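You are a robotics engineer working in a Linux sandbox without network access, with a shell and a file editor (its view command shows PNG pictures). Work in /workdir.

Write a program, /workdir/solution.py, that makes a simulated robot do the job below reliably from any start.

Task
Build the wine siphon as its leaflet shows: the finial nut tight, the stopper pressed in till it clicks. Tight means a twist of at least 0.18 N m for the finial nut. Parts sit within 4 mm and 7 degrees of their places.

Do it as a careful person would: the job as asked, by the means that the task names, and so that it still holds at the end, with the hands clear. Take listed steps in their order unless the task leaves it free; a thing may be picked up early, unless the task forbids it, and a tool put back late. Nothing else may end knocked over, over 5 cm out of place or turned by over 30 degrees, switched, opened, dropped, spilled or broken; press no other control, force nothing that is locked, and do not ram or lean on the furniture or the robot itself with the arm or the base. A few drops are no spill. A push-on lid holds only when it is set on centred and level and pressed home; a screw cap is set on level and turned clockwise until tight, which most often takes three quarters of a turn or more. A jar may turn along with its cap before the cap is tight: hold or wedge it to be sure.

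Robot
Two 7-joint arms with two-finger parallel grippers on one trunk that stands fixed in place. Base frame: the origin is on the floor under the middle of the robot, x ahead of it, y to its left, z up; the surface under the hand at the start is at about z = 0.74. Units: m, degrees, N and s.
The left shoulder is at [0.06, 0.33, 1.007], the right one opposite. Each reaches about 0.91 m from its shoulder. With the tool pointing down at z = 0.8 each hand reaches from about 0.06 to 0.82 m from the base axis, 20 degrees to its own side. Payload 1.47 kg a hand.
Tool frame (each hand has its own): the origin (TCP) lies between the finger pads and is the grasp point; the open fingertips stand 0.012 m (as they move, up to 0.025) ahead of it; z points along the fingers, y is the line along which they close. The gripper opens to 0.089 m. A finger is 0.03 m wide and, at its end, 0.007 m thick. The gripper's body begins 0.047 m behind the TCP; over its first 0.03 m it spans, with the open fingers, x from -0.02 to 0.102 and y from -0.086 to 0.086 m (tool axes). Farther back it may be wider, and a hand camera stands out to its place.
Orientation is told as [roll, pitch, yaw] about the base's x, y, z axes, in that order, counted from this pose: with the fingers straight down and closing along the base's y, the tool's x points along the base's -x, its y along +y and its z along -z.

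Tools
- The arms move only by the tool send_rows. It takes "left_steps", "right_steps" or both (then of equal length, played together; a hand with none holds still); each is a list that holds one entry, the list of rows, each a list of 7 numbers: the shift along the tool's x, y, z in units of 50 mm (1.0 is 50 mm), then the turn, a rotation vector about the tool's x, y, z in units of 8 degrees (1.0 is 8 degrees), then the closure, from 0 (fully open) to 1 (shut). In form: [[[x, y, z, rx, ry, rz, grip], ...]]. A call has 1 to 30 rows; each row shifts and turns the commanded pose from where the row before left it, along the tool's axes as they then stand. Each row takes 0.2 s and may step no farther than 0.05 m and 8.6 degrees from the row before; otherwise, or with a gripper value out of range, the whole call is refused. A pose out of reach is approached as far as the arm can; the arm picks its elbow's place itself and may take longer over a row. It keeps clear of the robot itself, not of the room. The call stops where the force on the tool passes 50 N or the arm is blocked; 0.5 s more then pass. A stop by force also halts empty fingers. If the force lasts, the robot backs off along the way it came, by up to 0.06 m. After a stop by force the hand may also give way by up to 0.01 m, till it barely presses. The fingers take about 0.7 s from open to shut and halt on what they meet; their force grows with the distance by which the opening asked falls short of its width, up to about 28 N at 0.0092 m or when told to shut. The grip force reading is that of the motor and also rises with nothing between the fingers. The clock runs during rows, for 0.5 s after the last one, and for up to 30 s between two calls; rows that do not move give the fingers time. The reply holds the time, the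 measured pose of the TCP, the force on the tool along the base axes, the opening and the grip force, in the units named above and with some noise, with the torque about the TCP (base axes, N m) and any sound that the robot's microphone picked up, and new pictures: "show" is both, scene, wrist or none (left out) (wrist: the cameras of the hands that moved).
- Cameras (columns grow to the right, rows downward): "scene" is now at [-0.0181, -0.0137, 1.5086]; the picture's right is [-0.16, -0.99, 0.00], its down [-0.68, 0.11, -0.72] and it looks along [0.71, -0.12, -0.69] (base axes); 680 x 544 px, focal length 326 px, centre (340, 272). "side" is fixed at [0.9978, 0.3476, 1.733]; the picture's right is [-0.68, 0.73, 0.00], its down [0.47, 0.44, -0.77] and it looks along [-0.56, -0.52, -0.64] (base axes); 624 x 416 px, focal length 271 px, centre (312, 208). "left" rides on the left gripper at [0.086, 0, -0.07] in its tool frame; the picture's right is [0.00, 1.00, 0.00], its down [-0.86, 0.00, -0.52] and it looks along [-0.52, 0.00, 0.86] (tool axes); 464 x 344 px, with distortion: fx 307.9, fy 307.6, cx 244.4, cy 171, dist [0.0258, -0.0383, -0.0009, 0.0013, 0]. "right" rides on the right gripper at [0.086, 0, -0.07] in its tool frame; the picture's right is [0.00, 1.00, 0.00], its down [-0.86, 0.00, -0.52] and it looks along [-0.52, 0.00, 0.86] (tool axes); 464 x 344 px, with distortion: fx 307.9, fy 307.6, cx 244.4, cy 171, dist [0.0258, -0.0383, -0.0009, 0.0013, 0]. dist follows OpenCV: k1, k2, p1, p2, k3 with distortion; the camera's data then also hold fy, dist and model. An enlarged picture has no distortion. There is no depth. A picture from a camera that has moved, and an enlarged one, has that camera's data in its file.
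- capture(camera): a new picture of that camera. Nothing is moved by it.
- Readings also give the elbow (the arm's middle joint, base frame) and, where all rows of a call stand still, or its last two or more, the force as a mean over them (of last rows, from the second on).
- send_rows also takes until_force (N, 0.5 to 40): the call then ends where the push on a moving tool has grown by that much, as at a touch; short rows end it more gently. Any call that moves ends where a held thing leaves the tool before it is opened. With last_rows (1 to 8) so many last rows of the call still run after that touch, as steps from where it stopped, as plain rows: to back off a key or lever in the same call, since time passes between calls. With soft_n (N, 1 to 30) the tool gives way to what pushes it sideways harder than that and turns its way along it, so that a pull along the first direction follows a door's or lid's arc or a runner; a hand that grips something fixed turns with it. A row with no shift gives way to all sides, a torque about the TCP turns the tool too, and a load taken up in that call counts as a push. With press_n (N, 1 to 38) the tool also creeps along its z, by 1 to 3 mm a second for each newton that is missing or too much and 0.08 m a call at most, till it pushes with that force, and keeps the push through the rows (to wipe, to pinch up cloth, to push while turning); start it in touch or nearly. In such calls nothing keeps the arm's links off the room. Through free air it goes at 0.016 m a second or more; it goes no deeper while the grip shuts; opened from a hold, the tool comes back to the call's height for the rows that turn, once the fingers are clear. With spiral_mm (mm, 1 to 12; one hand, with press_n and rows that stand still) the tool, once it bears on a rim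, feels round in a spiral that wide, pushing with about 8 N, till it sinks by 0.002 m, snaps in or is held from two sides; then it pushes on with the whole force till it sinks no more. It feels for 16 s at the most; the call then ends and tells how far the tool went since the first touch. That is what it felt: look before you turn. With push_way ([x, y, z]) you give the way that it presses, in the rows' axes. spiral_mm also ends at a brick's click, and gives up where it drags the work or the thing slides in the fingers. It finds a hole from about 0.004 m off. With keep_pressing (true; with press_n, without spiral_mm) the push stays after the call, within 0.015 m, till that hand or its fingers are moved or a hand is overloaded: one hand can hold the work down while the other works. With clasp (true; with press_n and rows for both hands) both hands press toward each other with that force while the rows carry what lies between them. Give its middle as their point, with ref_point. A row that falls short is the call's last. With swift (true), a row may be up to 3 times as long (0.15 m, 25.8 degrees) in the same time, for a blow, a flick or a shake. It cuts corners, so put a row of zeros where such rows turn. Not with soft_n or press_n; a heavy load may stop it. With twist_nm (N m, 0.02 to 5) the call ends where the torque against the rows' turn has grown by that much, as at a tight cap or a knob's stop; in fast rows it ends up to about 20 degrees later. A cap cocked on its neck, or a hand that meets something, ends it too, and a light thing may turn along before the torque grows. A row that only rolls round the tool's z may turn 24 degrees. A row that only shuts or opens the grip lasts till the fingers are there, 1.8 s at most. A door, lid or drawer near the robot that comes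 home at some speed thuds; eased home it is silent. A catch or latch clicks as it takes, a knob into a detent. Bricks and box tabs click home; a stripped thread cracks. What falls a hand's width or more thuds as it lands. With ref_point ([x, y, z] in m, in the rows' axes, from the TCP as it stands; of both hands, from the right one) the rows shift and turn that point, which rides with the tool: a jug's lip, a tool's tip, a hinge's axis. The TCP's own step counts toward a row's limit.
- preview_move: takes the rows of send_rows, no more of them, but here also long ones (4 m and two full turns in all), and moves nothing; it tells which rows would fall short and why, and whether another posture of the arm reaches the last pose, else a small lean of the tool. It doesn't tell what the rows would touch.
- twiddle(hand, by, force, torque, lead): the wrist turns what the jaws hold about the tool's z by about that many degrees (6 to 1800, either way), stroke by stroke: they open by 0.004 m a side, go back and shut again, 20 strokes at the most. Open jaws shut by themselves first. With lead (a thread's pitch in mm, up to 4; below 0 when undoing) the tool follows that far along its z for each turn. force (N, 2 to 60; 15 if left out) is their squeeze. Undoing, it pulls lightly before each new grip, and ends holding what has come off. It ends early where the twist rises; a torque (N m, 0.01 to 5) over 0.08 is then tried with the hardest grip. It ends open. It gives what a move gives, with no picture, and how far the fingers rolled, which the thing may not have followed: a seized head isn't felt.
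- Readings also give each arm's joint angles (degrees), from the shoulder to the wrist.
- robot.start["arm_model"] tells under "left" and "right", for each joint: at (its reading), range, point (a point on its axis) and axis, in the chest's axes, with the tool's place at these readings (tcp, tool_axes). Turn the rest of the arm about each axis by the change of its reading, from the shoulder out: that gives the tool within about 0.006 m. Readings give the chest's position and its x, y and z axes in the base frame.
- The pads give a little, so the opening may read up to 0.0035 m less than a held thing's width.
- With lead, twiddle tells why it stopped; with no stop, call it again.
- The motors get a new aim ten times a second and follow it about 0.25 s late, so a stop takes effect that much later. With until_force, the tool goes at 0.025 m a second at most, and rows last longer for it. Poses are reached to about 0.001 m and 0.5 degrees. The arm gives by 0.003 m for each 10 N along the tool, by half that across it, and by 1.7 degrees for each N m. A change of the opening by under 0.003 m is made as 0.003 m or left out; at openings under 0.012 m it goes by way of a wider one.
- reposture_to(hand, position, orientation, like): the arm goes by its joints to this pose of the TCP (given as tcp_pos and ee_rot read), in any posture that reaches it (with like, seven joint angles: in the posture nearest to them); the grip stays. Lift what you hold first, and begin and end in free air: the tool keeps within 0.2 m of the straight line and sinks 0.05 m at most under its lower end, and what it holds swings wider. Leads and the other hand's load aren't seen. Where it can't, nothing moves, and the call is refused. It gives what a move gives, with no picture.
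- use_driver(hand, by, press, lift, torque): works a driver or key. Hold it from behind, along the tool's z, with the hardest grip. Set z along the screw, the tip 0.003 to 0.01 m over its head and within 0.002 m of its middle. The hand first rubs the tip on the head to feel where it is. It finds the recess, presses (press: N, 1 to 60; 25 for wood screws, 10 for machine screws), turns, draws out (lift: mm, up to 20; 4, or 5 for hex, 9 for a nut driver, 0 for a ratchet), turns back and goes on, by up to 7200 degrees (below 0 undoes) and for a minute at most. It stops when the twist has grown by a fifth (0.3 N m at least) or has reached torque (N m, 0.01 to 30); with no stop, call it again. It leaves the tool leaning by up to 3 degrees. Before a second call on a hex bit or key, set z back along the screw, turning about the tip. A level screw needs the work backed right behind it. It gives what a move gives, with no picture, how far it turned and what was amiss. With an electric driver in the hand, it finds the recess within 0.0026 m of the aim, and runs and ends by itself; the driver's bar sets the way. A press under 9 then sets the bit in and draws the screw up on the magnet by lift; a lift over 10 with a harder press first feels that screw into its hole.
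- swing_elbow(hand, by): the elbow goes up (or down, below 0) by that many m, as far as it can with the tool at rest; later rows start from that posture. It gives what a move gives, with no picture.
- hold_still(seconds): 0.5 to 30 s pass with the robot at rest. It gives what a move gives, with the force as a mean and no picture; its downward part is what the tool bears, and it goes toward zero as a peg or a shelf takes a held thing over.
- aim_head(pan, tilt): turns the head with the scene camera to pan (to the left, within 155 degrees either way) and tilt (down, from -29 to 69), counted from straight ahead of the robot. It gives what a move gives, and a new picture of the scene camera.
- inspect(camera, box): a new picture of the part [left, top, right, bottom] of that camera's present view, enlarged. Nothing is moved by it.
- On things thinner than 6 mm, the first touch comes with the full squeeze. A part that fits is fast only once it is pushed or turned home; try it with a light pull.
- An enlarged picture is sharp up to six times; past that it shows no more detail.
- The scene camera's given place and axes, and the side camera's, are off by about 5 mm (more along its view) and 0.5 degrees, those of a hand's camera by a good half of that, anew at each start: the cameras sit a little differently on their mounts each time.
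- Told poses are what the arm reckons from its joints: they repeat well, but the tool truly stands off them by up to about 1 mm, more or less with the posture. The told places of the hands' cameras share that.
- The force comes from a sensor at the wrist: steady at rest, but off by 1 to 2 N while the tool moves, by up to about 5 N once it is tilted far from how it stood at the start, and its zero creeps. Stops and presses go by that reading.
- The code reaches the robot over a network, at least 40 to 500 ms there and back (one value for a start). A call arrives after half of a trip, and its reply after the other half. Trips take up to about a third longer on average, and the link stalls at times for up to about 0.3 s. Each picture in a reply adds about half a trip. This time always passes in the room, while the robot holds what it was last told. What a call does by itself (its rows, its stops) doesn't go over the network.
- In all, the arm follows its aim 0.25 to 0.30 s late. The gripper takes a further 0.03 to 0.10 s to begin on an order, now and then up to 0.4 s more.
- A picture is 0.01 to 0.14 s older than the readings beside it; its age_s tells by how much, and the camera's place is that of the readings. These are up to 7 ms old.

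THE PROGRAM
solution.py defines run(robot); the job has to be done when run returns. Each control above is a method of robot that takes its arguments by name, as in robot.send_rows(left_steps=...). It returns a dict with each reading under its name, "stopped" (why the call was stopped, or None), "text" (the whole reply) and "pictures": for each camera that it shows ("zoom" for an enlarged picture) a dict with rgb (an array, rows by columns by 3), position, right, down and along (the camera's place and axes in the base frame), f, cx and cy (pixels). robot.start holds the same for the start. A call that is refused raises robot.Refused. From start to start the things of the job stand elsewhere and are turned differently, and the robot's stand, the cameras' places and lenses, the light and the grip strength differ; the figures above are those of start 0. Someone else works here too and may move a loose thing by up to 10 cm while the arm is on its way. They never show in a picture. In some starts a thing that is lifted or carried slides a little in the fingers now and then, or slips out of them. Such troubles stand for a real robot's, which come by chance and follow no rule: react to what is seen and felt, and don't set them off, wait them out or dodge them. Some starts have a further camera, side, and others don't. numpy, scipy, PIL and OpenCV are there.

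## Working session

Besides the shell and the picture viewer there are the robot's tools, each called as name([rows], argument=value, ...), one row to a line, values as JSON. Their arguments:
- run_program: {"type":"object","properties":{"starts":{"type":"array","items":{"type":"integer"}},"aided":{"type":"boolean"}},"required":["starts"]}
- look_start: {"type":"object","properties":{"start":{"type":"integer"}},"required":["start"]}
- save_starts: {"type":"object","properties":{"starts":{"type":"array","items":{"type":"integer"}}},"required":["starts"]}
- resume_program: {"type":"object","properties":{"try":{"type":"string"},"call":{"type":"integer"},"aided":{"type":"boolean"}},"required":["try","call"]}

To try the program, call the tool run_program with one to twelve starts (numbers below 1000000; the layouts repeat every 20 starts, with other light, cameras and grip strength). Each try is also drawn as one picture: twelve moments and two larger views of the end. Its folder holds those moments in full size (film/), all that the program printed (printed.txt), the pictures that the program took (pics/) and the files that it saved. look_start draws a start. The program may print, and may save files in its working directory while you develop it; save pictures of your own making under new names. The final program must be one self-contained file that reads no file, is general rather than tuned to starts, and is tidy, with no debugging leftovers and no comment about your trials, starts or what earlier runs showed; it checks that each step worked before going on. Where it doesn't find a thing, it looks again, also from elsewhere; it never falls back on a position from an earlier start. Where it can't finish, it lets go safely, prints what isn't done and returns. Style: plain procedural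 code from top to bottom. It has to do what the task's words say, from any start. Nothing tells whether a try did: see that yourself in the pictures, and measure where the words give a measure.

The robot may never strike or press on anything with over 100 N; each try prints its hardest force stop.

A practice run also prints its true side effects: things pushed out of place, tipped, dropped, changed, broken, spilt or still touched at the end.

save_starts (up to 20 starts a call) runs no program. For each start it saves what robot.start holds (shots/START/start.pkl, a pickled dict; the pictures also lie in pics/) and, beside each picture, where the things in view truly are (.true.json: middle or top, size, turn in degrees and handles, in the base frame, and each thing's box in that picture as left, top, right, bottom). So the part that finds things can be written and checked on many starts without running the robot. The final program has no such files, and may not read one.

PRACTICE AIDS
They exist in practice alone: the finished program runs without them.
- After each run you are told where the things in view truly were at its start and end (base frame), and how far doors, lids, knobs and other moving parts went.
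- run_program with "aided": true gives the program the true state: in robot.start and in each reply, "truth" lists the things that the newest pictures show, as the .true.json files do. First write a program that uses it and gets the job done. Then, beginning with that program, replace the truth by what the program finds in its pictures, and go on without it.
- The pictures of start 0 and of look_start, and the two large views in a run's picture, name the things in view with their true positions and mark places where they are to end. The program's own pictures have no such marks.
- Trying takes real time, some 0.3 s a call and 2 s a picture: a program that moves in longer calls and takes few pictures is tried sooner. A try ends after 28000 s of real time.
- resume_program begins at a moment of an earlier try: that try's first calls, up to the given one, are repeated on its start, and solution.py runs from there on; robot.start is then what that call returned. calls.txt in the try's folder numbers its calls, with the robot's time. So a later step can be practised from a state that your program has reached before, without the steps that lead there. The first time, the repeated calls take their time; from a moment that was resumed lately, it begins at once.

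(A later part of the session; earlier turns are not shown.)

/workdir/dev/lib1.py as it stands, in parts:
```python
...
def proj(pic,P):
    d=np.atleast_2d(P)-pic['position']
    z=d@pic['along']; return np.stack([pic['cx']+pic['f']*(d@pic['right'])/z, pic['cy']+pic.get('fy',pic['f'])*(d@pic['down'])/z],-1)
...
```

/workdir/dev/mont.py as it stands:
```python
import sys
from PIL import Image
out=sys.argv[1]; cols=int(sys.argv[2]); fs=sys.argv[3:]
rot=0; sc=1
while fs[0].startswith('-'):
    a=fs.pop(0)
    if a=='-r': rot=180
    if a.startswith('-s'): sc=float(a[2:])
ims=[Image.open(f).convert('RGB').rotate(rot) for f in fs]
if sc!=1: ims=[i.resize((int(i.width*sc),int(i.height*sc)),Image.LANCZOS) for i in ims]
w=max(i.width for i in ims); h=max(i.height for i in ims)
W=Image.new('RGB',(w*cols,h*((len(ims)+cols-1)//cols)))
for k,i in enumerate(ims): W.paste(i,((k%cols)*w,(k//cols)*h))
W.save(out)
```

```bash
cd /workdir/runs/004_start2; grep -n SHORT printed.txt; python3 ../../dev/mont.py /tmp/a.png 4 foot0.png foot1.png foot2.png foot3.png ring0.png ring1.png ring4.png ring6.png sock0.png sock1.png sock3.png sock7.png; python3 ../../dev/mont.py /tmp/b.png 4 arm_?.png leaf_?.png ring_?.png nut_?.png
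```

```text
39:SHORT right [ 0.49075118 -0.50448022  0.86458086] [ 0.4939 -0.5046  0.8649] 0.6 None [-47.3, 37.0, 36.7, 89.5, -21.6, 93.1, -175.4]
44:SHORT right [ 0.54475118 -0.38448022  0.86858086] [ 0.5254 -0.4133  0.8681] 18.2 None [-175.4, -33.7, 156.3, 89.4, 17.3, 91.3, -175.3]
46:SHORT right [ 0.43583969 -0.36527619  0.84986367] [ 0.5214 -0.4083  0.8681] 56.1 None [-175.4, -31.5, 158.4, 92.0, 14.6, 89.0, -175.2]
48:SHORT right [ 0.52072381 -0.30583969  0.84986367] [ 0.5214 -0.3058  0.8492] 7.8 None [-127.2, -16.0, 137.7, 124.1, -15.7, 50.5, -66.0]
51:SHORT left [ 0.52577925 -0.09        0.91593821] [ 0.5237 -0.0911  0.9155] 0.2 None [47.1, 49.4, -17.9, 52.9, 22.3, 93.0, -148.1]
73:SHORT left [ 0.56731812 -0.09        0.91158086] [ 0.557  -0.0786  0.9115] 26.0 None [31.2, 70.1, -13.3, 18.7, 38.3, 109.6, -122.0]
```

View /tmp/a.png

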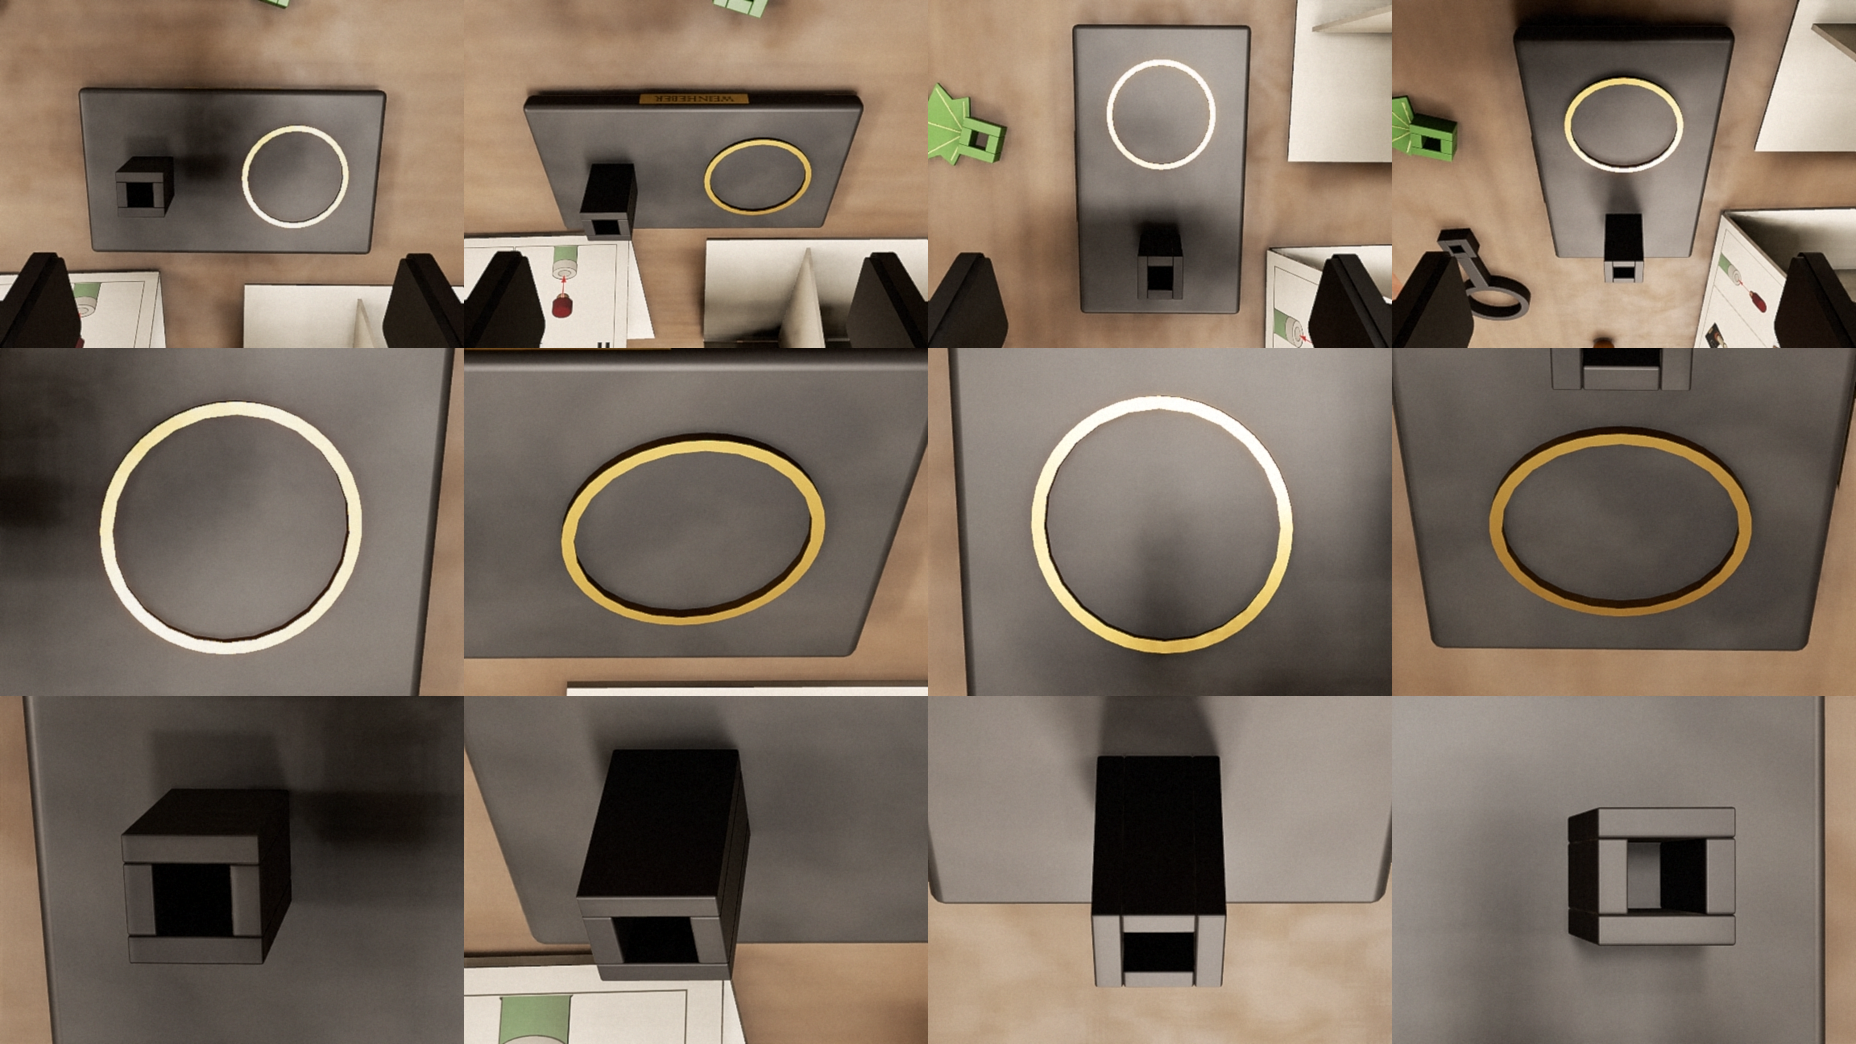

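View /tmp/b.png

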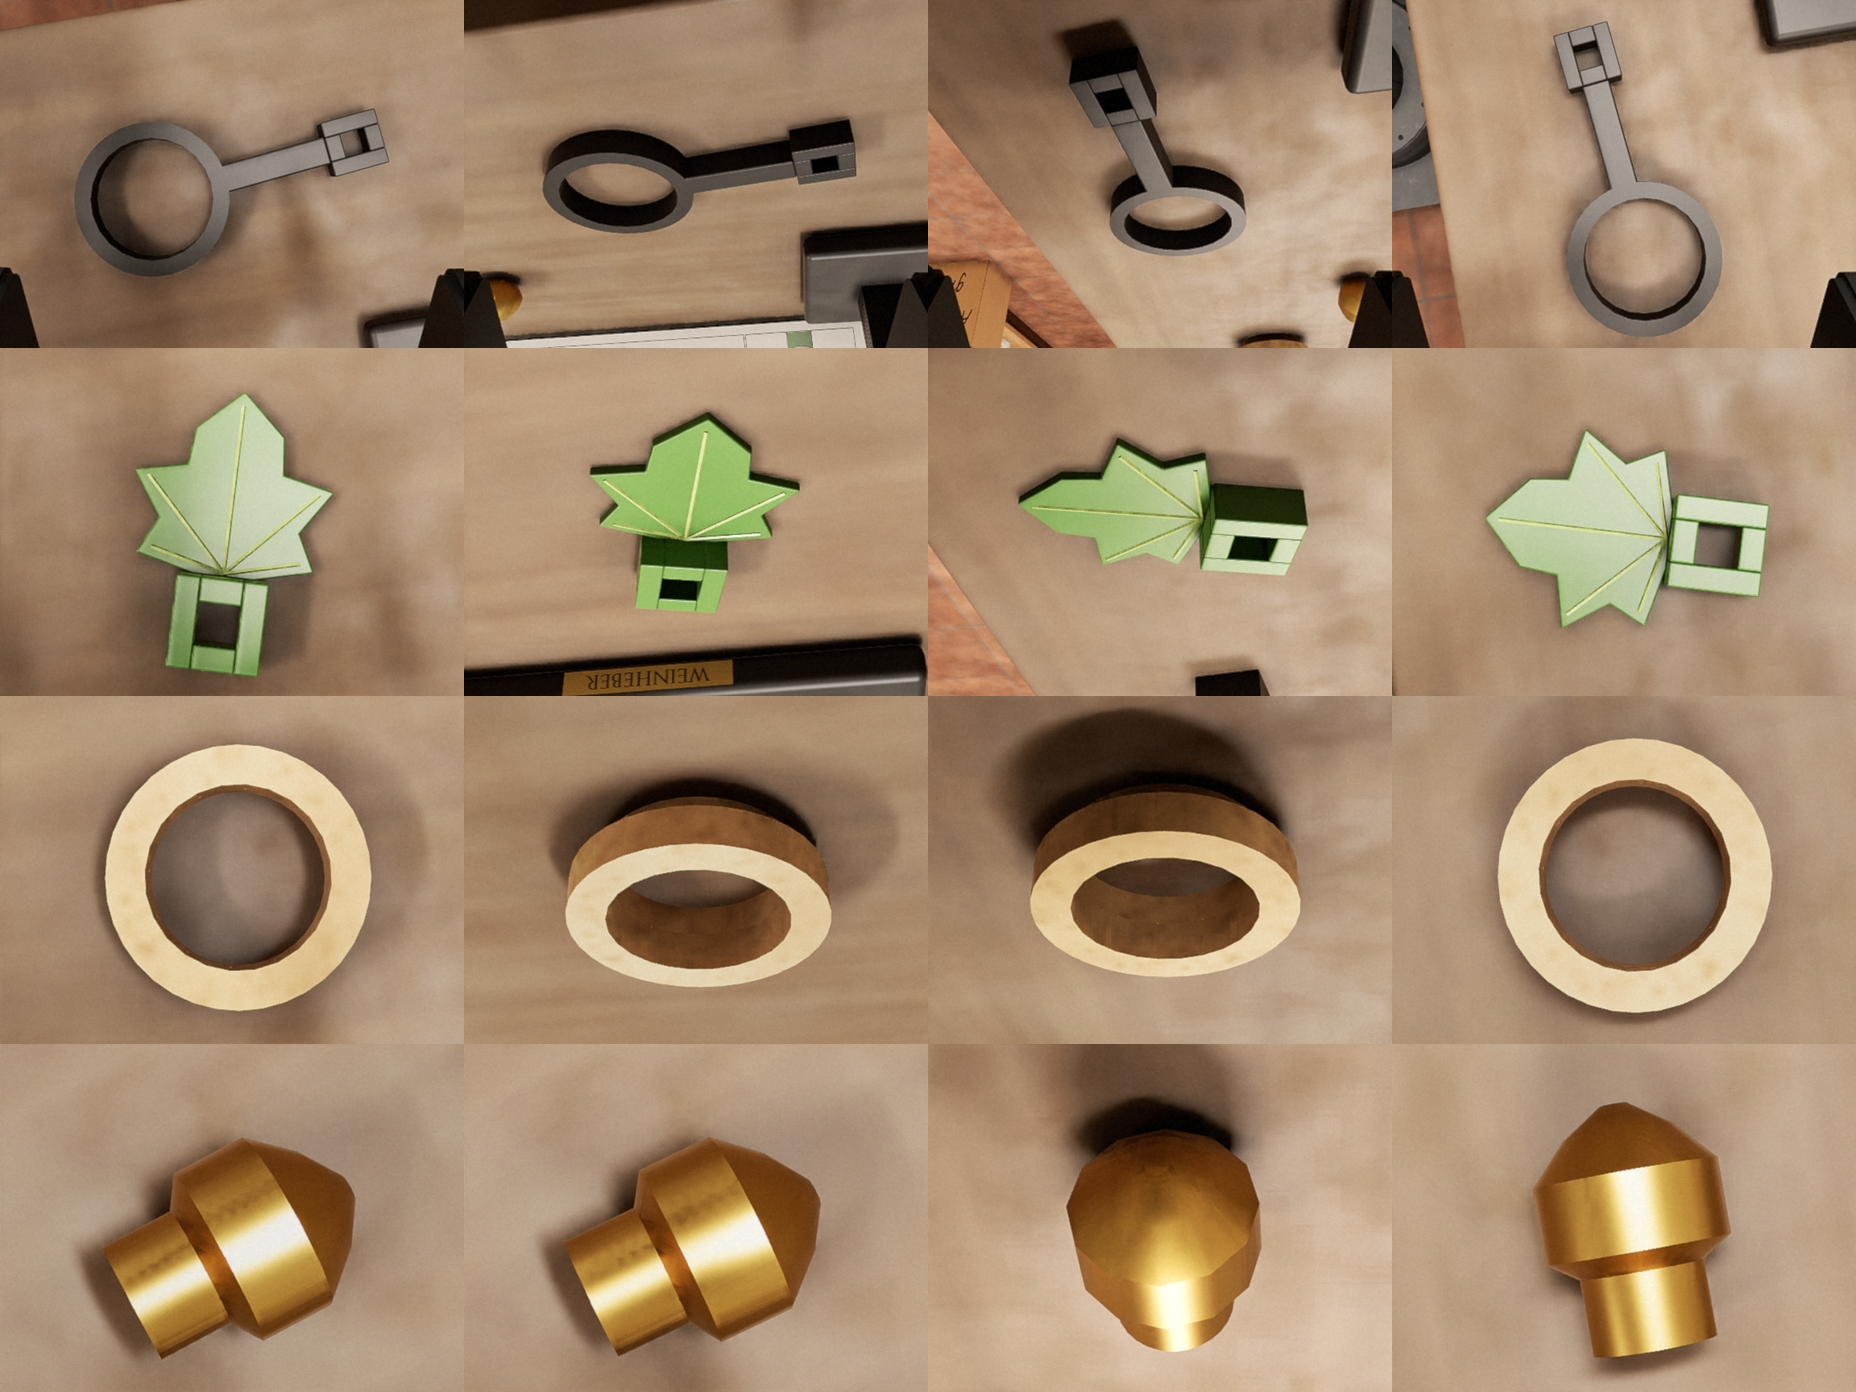

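```bash
cd /workdir/runs/004_start2; python3 ../../dev/mont.py /tmp/a.png 4 dish_0.png dish_2.png cup_0.png cup_2.png post_0.png post_2.png ptop_0.png ptop_2.png stopper_0.png stopper_2.png tube_0.png tube_2.png flask_0.png flask_2.png holder_0.png holder_2.png
```

```text
(no output)
```

View /tmp/a.png

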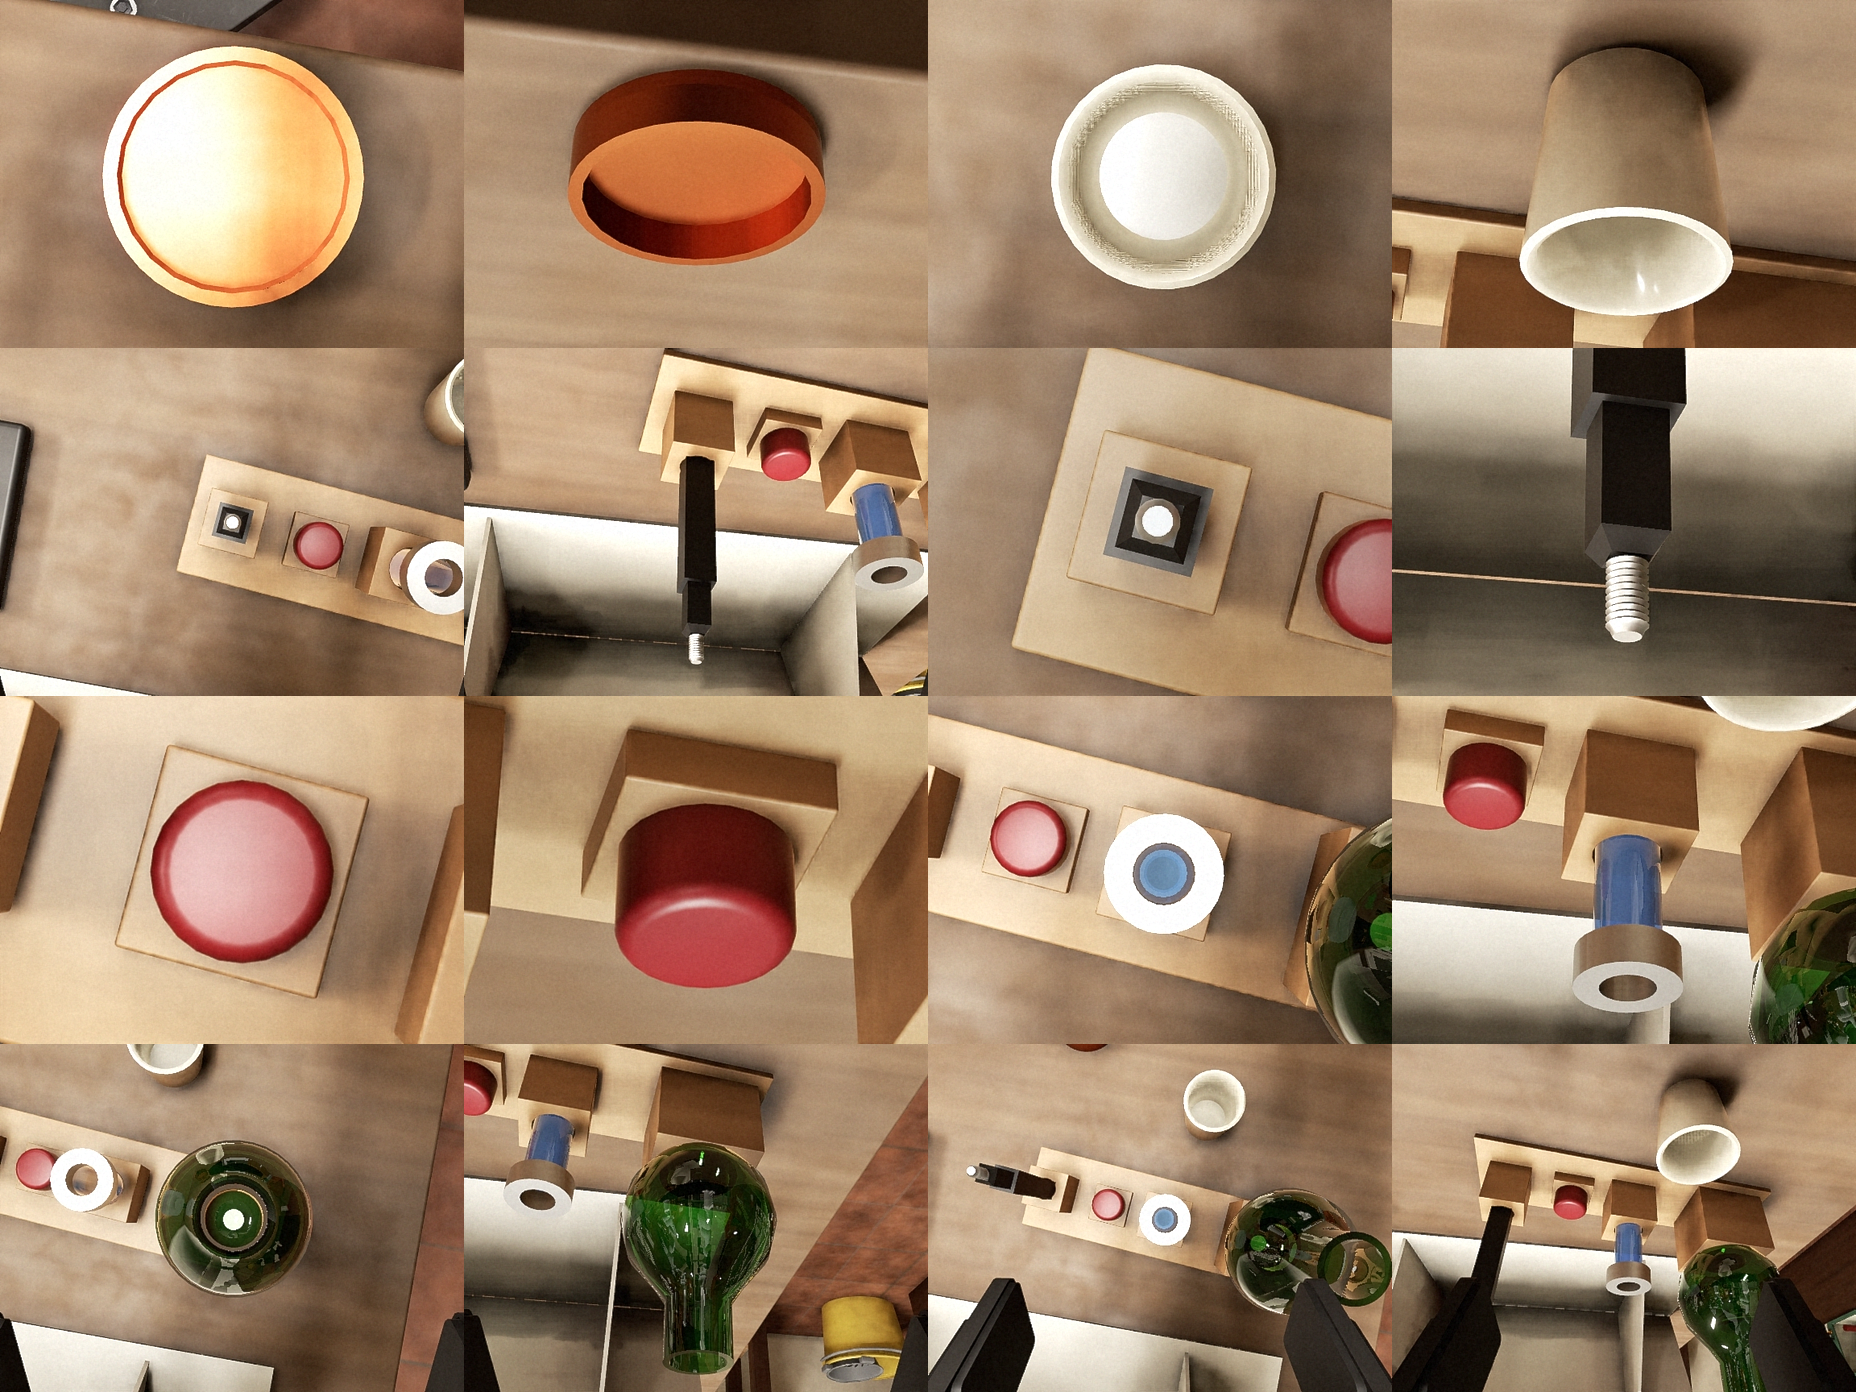

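```bash
cd /workdir; cat > dev/meas.py <<'EOF'
"""dev tool: multi-view edge fit with free geometry parameters"""
import numpy as np, cv2, pickle, glob, math
from scipy.spatial.transform import Rotation as Rot
from scipy.ndimage import map_coordinates
def ngon(n,ph=0):
    a=np.radians(ph)+np.arange(n)*2*np.pi/n; return np.stack([np.cos(a),np.sin(a)],1)
ROUND=ngon(40)
def rect(a,b): return np.array([[a,b],[-a,b],[-a,-b],[a,-b]],float)
SQ=rect(1,1)
def solid(outline,profile,at=(0,0)):
    pr=np.array(profile,float); n=len(outline)
    V=np.concatenate([pr[:,None,:1]*outline[None]+np.array(at),np.repeat(pr[:,None,1:],n,1)],2)/1000
    W=np.roll(V,-1,1)
    N=np.cross(W[1:]-V[:-1],V[1:]-W[:-1]); N/=np.linalg.norm(N,axis=2,keepdims=True)+1e-18
    closed=np.allclose(pr[0],pr[-1]) and pr[0,0]>0
    E=[np.stack([V[:-1],V[1:],N,np.roll(N,1,1)],2).reshape(-1,4,3), np.stack([V[1:-1],W[1:-1],N[:-1],N[1:]],2).reshape(-1,4,3)]
    if closed: E.append(np.stack([V[0],W[0],N[-1],N[0]],1))
    T=np.concatenate([np.stack([V[:-1],W[:-1],W[1:]],2).reshape(-1,3,3),np.stack([V[:-1],W[1:],V[1:]],2).reshape(-1,3,3)])
    return np.concatenate(E),T
def join(*s): return np.concatenate([e for e,_ in s]),np.concatenate([t for _,t in s])
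def hidden(P,T,eye):
    A,B,C=(T[:,k]-eye for k in range(3)); n=np.cross(B-A,C-A); d=(n*A).sum(1); f=d<-1e-14
    A,B,C,n,d=A[f],B[f],C[f],n[f],d[f]; D=P-eye
    ins=(D@np.cross(A,B).T<=0)&(D@np.cross(B,C).T<=0)&(D@np.cross(C,A).T<=0)
    return (ins&(d[None]>(D@n.T)*0.994)).any(1)
def samples(shape,eye,spacing):
    E,T=shape; mid=(E[:,0]+E[:,1])/2; v=eye-mid
    f1=(v*E[:,2]).sum(1)>0; f2=(v*E[:,3]).sum(1)>0
    sharp=(E[:,2]*E[:,3]).sum(1)<0.8
    idx=np.flatnonzero((f1!=f2)|(sharp&f1&f2))
    L=np.linalg.norm(E[idx,1]-E[idx,0],axis=1); c=np.concatenate([[0],np.cumsum(L)])
    s=np.arange(spacing/2,c[-1],spacing); k=np.searchsorted(c,s)-1; t=(s-c[k])/L[k]; e=idx[k]
    P=E[e,0]+t[:,None]*(E[e,1]-E[e,0]); ok=~hidden(P,T,eye)
    return e[ok],t[ok]
def load(f):
    v=pickle.load(open(f,'rb')); v['name']=f
    v['img']=cv2.GaussianBlur(np.sqrt(v['rgb'].astype(np.float32)+8)*16,(0,0),0.8)
    v['Rc']=np.stack([v['right'],v['down'],v['along']],1); u,_,w=np.linalg.svd(v['Rc']); v['Rc']=u@w
    return v
def cam(v,q,h=None):
    h=h or v['hand']
    R=v['Rc']@Rot.from_rotvec(np.radians([q[h+k] for k in('ra','rb','rc')])).as_matrix()
    C=v['position']+v['Rc']@np.array([q[h+k] for k in 'xyz'])/1000
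    return C,R
def project(v,q,P):
    C,R=cam(v,q); X=(P-C)@R
    return X[:,:2]/X[:,2:]*v['f']*(1+q['f']/100)+[v['cx']+q['pp'],v['cy']+q['pp']]
def find(v,uv,n,reach):
    s=np.arange(-reach-2,reach+2.01,0.5); t=np.stack([-n[:,1],n[:,0]],1)
    prof=0
    for o in(-2,0,2):
        X=(uv[:,None]+s[None,:,None]*n[:,None]+o*t[:,None]).astype(np.float32)
        prof=prof+cv2.remap(v['img'],X[...,0],X[...,1],cv2.INTER_LINEAR,borderMode=cv2.BORDER_REPLICATE)/3
    g=np.linalg.norm(prof[:,3:]-prof[:,:-3],axis=2)/1.5; sm=(s[3:]+s[:-3])/2
    pk=(g[:,1:-1]>=g[:,:-2])&(g[:,1:-1]>g[:,2:])
    sc=np.where(pk,np.sqrt(g[:,1:-1])*np.exp(-0.5*(sm[1:-1]/(reach*0.7))**2),0); k=sc.argmax(1)+1; r=np.arange(len(k))
    a,b,c=g[r,k-1],g[r,k],g[r,k+1]; d=sm[k]+0.25*(a-c)/np.minimum(a-2*b+c,-1e-6)
    H,W=v['img'].shape[:2]
    ok=(sc.max(1)>0)&(b>3)&(uv[:,0]>4)&(uv[:,0]<W-5)&(uv[:,1]>4)&(uv[:,1]<H-5)
    return d,ok,b
def fit(views,model,q,free,reaches=(12,8,5,3,2,2),spacing=0.002,verbose=True):
    """model(q,v)->(shape,R,p); free: name->prior sigma"""
    names=list(free); q0=dict(q); q=dict(q)
    for reach in reaches:
        M=[]
        for v in views:
            sh,R,p=model(q,v); e,t=samples(sh,(cam(v,q)[0]-p)@R,spacing); E=sh[0]
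            P=(E[e,0]+t[:,None]*(E[e,1]-E[e,0]))@R.T+p; D=(E[e,1]-E[e,0])@R.T; D/=np.linalg.norm(D,axis=1,keepdims=True)
            uv=project(v,q,P); tg=project(v,q,P+D*1e-4)-uv; tg/=np.linalg.norm(tg,axis=1,keepdims=True); n=np.stack([-tg[:,1],tg[:,0]],1)
            d,ok,b=find(v,uv,n,reach); M.append((e[ok],t[ok],n[ok],(uv+d[:,None]*n)[ok])); v['uv']=uv; v['ok']=ok; v['d']=d
        def res(q):
            out=[]
            for v,(e,t,n,tg) in zip(views,M):
                sh,R,p=model(q,v); E=sh[0]; P=(E[e,0]+t[:,None]*(E[e,1]-E[e,0]))@R.T+p
                out.append(((project(v,q,P)-tg)*n).sum(1))
            return np.concatenate(out)
        r=res(q); J=np.stack([(res({**q,k:q[k]+0.01})-r)/0.01 for k in names],1); x=np.zeros(len(names))
        sig=np.array([free[k] for k in names]); dq=np.array([q[k]-q0[k] for k in names])
        for it in range(8):
            rr=r+J@x; w=1/(1+(rr/(0.25*reach))**2)/4
            H=(J*w[:,None]).T@J+np.diag(1/sig**2); x=x-np.linalg.solve(H,J.T@(w*rr)+(dq+x)/sig**2)
        for k,d in zip(names,x): q[k]+=d
    if verbose:
        sd=np.sqrt(np.diag(np.linalg.inv(H)))
        print(' '.join(f'{k}={q[k]:.2f}({s:.2f})' for k,s in zip(names,sd) if '#' not in k)); print('median res',np.median(abs(rr)))
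    return q
def draw(views,out,cols=4):
    ims=[]
    for v in views:
        im=cv2.resize(v['rgb'],None,fx=1,fy=1).copy()
        for (x,y),ok,d in zip(v['uv'],v['ok'],v['d']):
            if 0<=x<im.shape[1]-1 and 0<=y<im.shape[0]-1: cv2.circle(im,(int(round(x)),int(round(y))),1,(0,255,0) if ok and abs(d)<1 else (255,0,255),-1)
        ims.append(im)
    while len(ims)%cols: ims.append(ims[0]*0)
    cv2.imwrite(out,np.vstack([np.hstack(ims[i:i+cols]) for i in range(0,len(ims),cols)])[...,::-1])
def Rz(a): return Rot.from_euler('z',a,degrees=True).as_matrix()
CAL={h+k:0.0 for h in('left','right') for k in('x','y','z','ra','rb','rc')}; CAL.update(f=0.,pp=-0.5)
EOF
cat > dev/m_foot.py <<'EOF'
import sys; sys.path.insert(0,'/workdir/dev')
from meas import *
import functools
D='/workdir/runs/004_start2/'
@functools.lru_cache(None)
def shape(ro,ri,rh,ry,so,si,sh,sy,ph,pa,pb):
    return join(solid(rect(pa,pb),[(0,0),(1,0),(1,ph),(0,ph)]),solid(ROUND,[(ro,ph),(ro,rh),(ri,rh),(ri,ph),(ro,ph)],(0,ry)),solid(SQ,[(so,ph),(so,sh),(si,sh),(si,ph),(so,ph)],(0,sy)))
G=dict(ro=34,ri=30.5,rh=19,ry=35,so=13.5,si=7.5,sh=56,sy=-55,ph=16,pa=55,pb=95)
def model(q,v):
    k=v['k']; e=np.array([q.get(f'{k}#{a}',0) for a in 'xyz'])
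    return shape(*[q[k] for k in G]),Rz(q['yaw']),(np.array([q['X'],q['Y'],q['Z']])+e)/1000
out={}
for h,pre,n in(('right','',10),('left','L',8)):
    views=[]
    for k in range(n):
        for s in('foot','ring','sock'):
            v=load(D+f'{pre}{s}{k}.pkl'); v['k']=k; views.append(v)
    q={**CAL,**G,'X':530.,'Y':-90.,'Z':740.,'yaw':0.}
    free={h+k:3 for k in 'xyz'}; free.update({h+k:0.4 for k in('ra','rb','rc')}); free.update(X=3,Y=3,Z=3,yaw=1)
    q=fit(views[::3],model,q,{**free,'ry':5,'sy':5,'ph':3,'rh':3},reaches=(14,10,8,5,3),spacing=0.005)
    free.update({k:2 for k in G if k not in('sh',)})
    q=fit(views,model,q,free,reaches=(8,5,3,2),spacing=0.003)
    for k in range(n):
        for a in 'xyz': q[f'{k}#{a}']=0.; free[f'{k}#{a}']=0.3
    free['pp']=1; free['f']=0.5
    q=fit(views,model,q,free,reaches=(4,3,2),spacing=0.003)
    for k in range(n): print(k,[round(q[f'{k}#{a}'],2) for a in 'xyz'],views[3*k]['joints'])
    draw(views[:12],f'/tmp/{h}.png'); out[h]=q
pickle.dump(out,open('/workdir/dev/cal004.pkl','wb'))
EOF
time python3 dev/m_foot.py
```

```text
rightx=-0.48(0.54) righty=-1.73(0.44) rightz=-7.16(0.21) rightra=-0.21(0.09) rightrb=0.22(0.11) rightrc=-0.21(0.22) X=529.62(0.04) Y=-90.74(0.08) Z=738.94(0.24) yaw=-0.03(0.23) ry=40.70(0.11) sy=-51.18(0.13) ph=16.38(0.26) rh=19.18(0.29)
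median res 0.6231061901449702
rightx=-1.53(0.23) righty=-1.21(0.20) rightz=-5.73(1.20) rightra=-0.10(0.04) rightrb=0.46(0.05) rightrc=-0.63(0.10) X=529.71(0.02) Y=-90.79(0.05) Z=738.67(0.19) yaw=0.46(0.10) ro=34.07(0.16) ri=30.72(0.14) rh=18.68(0.18) ry=40.80(0.19) so=12.96(0.06) si=7.48(0.05) sy=-50.66(0.23) ph=17.84(0.19) pa=54.23(0.25) pb=94.29(0.44)
median res 0.5844494247856075
rightx=-0.95(0.24) righty=-0.76(0.25) rightz=-4.13(1.31) rightra=0.03(0.04) rightrb=0.33(0.05) rightrc=-0.44(0.10) X=529.70(0.10) Y=-91.00(0.10) Z=738.43(0.37) yaw=0.22(0.10) ro=33.94(0.16) ri=30.56(0.14) rh=18.49(0.18) ry=40.69(0.20) so=12.90(0.06) si=7.39(0.05) sy=-50.06(0.24) ph=18.39(0.18) pa=53.90(0.25) pb=93.83(0.45) pp=-0.47(0.06) f=-0.29(0.31)
median res 0.27252725711649123
0 [np.float64(-0.15), np.float64(0.16), np.float64(-0.36)] [64.4, 35.6, -53.1, 89.3, 31.1, 86.2, -174.4]
1 [np.float64(0.08), np.float64(-0.27), np.float64(-0.87)] [100.2, -9.2, -65.6, 137.4, -26.4, 37.6, -126.0]
2 [np.float64(0.05), np.float64(-0.55), np.float64(-0.03)] [78.4, 19.8, -64.7, 115.8, 45.9, 58.9, -99.9]
3 [np.float64(-0.12), np.float64(0.07), np.float64(-0.18)] [82.1, 46.8, -61.6, 87.0, 28.5, 75.6, -71.4]
4 [np.float64(0.23), np.float64(0.14), np.float64(0.95)] [113.5, 47.5, -91.5, 125.9, 55.8, 46.6, -7.0]
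5 [np.float64(0.09), np.float64(0.42), np.float64(0.16)] [90.1, 69.4, -91.4, 90.7, 48.2, 90.8, 88.8]
6 [np.float64(0.14), np.float64(0.27), np.float64(0.04)] [88.7, 54.1, -91.9, 114.6, 64.4, 80.7, 65.5]
7 [np.float64(0.25), np.float64(0.01), np.float64(1.21)] [125.5, 55.5, -94.5, 136.3, 67.2, 37.9, -9.6]
8 [np.float64(0.09), np.float64(-0.72), np.float64(-0.22)] [76.1, 20.9, -69.6, 119.3, 58.7, 64.1, -114.4]
9 [np.float64(-0.66), np.float64(0.48), np.float64(-0.7)] [37.1, 56.1, -39.1, 48.7, 37.1, 113.8, -170.7]
leftx=0.50(0.52) lefty=-1.14(0.52) leftz=-3.26(0.27) leftra=-0.36(0.11) leftrb=-0.04(0.11) leftrc=0.14(0.24) X=529.94(0.04) Y=-88.75(0.08) Z=738.77(0.32) yaw=-0.09(0.25) ry=40.47(0.11) sy=-51.15(0.14) ph=16.64(0.36) rh=20.20(0.37)
median res 0.3819575532411234
leftx=0.27(0.19) lefty=-0.46(0.20) leftz=1.66(1.04) leftra=-0.22(0.04) leftrb=0.01(0.04) leftrc=-0.22(0.11) X=529.91(0.02) Y=-88.74(0.03) Z=738.82(0.16) yaw=0.28(0.12) ro=33.42(0.14) ri=30.17(0.13) rh=19.64(0.18) ry=39.70(0.16) so=12.80(0.06) si=7.35(0.05) sy=-49.99(0.22) ph=16.79(0.20) pa=53.76(0.23) pb=93.12(0.38)
median res 0.32373883618727084
leftx=0.19(0.23) lefty=0.01(0.25) leftz=4.19(1.58) leftra=-0.15(0.05) leftrb=0.04(0.04) leftrc=-0.26(0.12) X=529.92(0.12) Y=-88.80(0.11) Z=739.17(0.51) yaw=0.31(0.12) ro=33.14(0.19) ri=29.91(0.18) rh=19.73(0.22) ry=39.42(0.23) so=12.67(0.08) si=7.29(0.05) sy=-49.43(0.29) ph=16.89(0.24) pa=53.32(0.32) pb=92.33(0.54) pp=-0.44(0.07) f=-0.38(0.39)
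median res 0.2294475856835879
0 [np.float64(-0.08), np.float64(0.26), np.float64(-0.13)] [47.1, 49.4, -17.9, 52.9, 22.3, 93.0, -148.1]
1 [np.float64(0.21), np.float64(-0.27), np.float64(-0.52)] [78.6, 20.3, -30.7, 109.7, -0.5, 44.1, -129.4]
2 [np.float64(0.09), np.float64(0.03), np.float64(0.03)] [64.6, 27.6, -34.0, 97.7, 41.9, 52.9, -78.9]
3 [np.float64(0.04), np.float64(-0.02), np.float64(0.16)] [99.7, 42.8, -66.0, 100.4, 33.1, 46.8, 25.5]
4 [np.float64(-0.05), np.float64(-0.05), np.float64(-0.01)] [60.6, 70.7, -63.2, 26.1, 40.1, 109.0, 123.6]
5 [np.float64(-0.13), np.float64(-0.02), np.float64(0.22)] [113.6, 44.8, -72.7, 112.5, 32.1, 33.8, 31.0]
6 [np.float64(-0.13), np.float64(0.08), np.float64(0.17)] [55.6, 21.6, -26.5, 106.9, 51.6, 47.9, -92.3]
7 [np.float64(0.06), np.float64(0.0), np.float64(0.09)] [31.2, 70.1, -13.3, 18.7, 38.3, 109.6, -122.0]
real	0m16.781s
user	0m16.289s
sys	0m1.141s
```

```bash
cd /workdir; sed -i "s/if k not in('sh',)/if k not in('sh','pa','pb')/; s/; free\['f'\]=0.5//" dev/m_foot.py; python3 dev/m_foot.py | sed 's/np.float64//g'
```

```text
rightx=-0.48(0.54) righty=-1.73(0.44) rightz=-7.16(0.21) rightra=-0.21(0.09) rightrb=0.22(0.11) rightrc=-0.21(0.22) X=529.62(0.04) Y=-90.74(0.08) Z=738.94(0.24) yaw=-0.03(0.23) ry=40.70(0.11) sy=-51.18(0.13) ph=16.38(0.26) rh=19.18(0.29)
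median res 0.6231061901449702
rightx=-0.81(0.22) righty=-1.54(0.17) rightz=-7.14(0.11) rightra=-0.16(0.04) rightrb=0.31(0.05) rightrc=-0.30(0.10) X=529.71(0.02) Y=-90.46(0.04) Z=738.84(0.09) yaw=0.12(0.11) ro=34.28(0.03) ri=30.89(0.03) rh=18.46(0.10) ry=40.73(0.05) so=13.04(0.02) si=7.57(0.04) sy=-51.37(0.05) ph=15.73(0.10)
median res 0.564381864656351
rightx=-1.15(0.22) righty=-0.82(0.23) rightz=-7.67(0.33) rightra=0.02(0.04) rightrb=0.37(0.04) rightrc=-0.46(0.09) X=529.74(0.10) Y=-90.59(0.10) Z=739.16(0.34) yaw=0.24(0.09) ro=34.22(0.02) ri=30.83(0.02) rh=18.49(0.10) ry=40.61(0.04) so=13.03(0.02) si=7.47(0.03) sy=-51.03(0.05) ph=15.71(0.10) pp=-0.49(0.06)
median res 0.32687479072069353
0 [(-0.38), (0.18), (-0.14)] [64.4, 35.6, -53.1, 89.3, 31.1, 86.2, -174.4]
1 [(0.56), (-0.41), (0.39)] [100.2, -9.2, -65.6, 137.4, -26.4, 37.6, -126.0]
2 [(0.03), (-0.44), (-0.05)] [78.4, 19.8, -64.7, 115.8, 45.9, 58.9, -99.9]
3 [(-0.14), (0.36), (-0.49)] [82.1, 46.8, -61.6, 87.0, 28.5, 75.6, -71.4]
4 [(0.26), (0.12), (0.86)] [113.5, 47.5, -91.5, 125.9, 55.8, 46.6, -7.0]
5 [(0.01), (0.43), (-0.18)] [90.1, 69.4, -91.4, 90.7, 48.2, 90.8, 88.8]
6 [(0.08), (-0.07), (-0.3)] [88.7, 54.1, -91.9, 114.6, 64.4, 80.7, 65.5]
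7 [(0.2), (0.02), (0.96)] [125.5, 55.5, -94.5, 136.3, 67.2, 37.9, -9.6]
8 [(0.06), (-0.73), (-0.4)] [76.1, 20.9, -69.6, 119.3, 58.7, 64.1, -114.4]
9 [(-0.67), (0.53), (-0.64)] [37.1, 56.1, -39.1, 48.7, 37.1, 113.8, -170.7]
leftx=0.50(0.52) lefty=-1.14(0.52) leftz=-3.26(0.27) leftra=-0.36(0.11) leftrb=-0.04(0.11) leftrc=0.14(0.24) X=529.94(0.04) Y=-88.75(0.08) Z=738.77(0.32) yaw=-0.09(0.25) ry=40.47(0.11) sy=-51.15(0.14) ph=16.64(0.36) rh=20.20(0.37)
median res 0.3819575532411234
leftx=0.38(0.20) lefty=-0.54(0.20) leftz=-3.54(0.13) leftra=-0.23(0.04) leftrb=-0.01(0.04) leftrc=-0.09(0.11) X=529.96(0.02) Y=-88.70(0.03) Z=739.46(0.11) yaw=0.14(0.11) ro=34.11(0.03) ri=30.79(0.02) rh=18.96(0.14) ry=40.51(0.04) so=13.07(0.02) si=7.50(0.04) sy=-51.03(0.05) ph=16.03(0.13)
median res 0.3493173709848332
leftx=0.27(0.23) lefty=-0.08(0.25) leftz=-4.15(0.49) leftra=-0.14(0.05) leftrb=0.02(0.04) leftrc=-0.22(0.11) X=529.99(0.12) Y=-88.76(0.11) Z=740.14(0.49) yaw=0.27(0.12) ro=34.12(0.03) ri=30.79(0.02) rh=18.63(0.13) ry=40.58(0.04) so=13.05(0.02) si=7.51(0.03) sy=-50.91(0.05) ph=15.71(0.13) pp=-0.44(0.07)
median res 0.25317540759839124
0 [(-0.12), (0.26), (-0.05)] [47.1, 49.4, -17.9, 52.9, 22.3, 93.0, -148.1]
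1 [(0.27), (-0.33), (-0.5)] [78.6, 20.3, -30.7, 109.7, -0.5, 44.1, -129.4]
2 [(0.03), (0.04), (-0.11)] [64.6, 27.6, -34.0, 97.7, 41.9, 52.9, -78.9]
3 [(0.07), (-0.0), (0.24)] [99.7, 42.8, -66.0, 100.4, 33.1, 46.8, 25.5]
4 [(-0.11), (-0.05), (-0.06)] [60.6, 70.7, -63.2, 26.1, 40.1, 109.0, 123.6]
5 [(-0.08), (-0.0), (0.28)] [113.6, 44.8, -72.7, 112.5, 32.1, 33.8, 31.0]
6 [(-0.19), (0.0), (0.08)] [55.6, 21.6, -26.5, 106.9, 51.6, 47.9, -92.3]
7 [(0.14), (0.08), (0.13)] [31.2, 70.1, -13.3, 18.7, 38.3, 109.6, -122.0]
```

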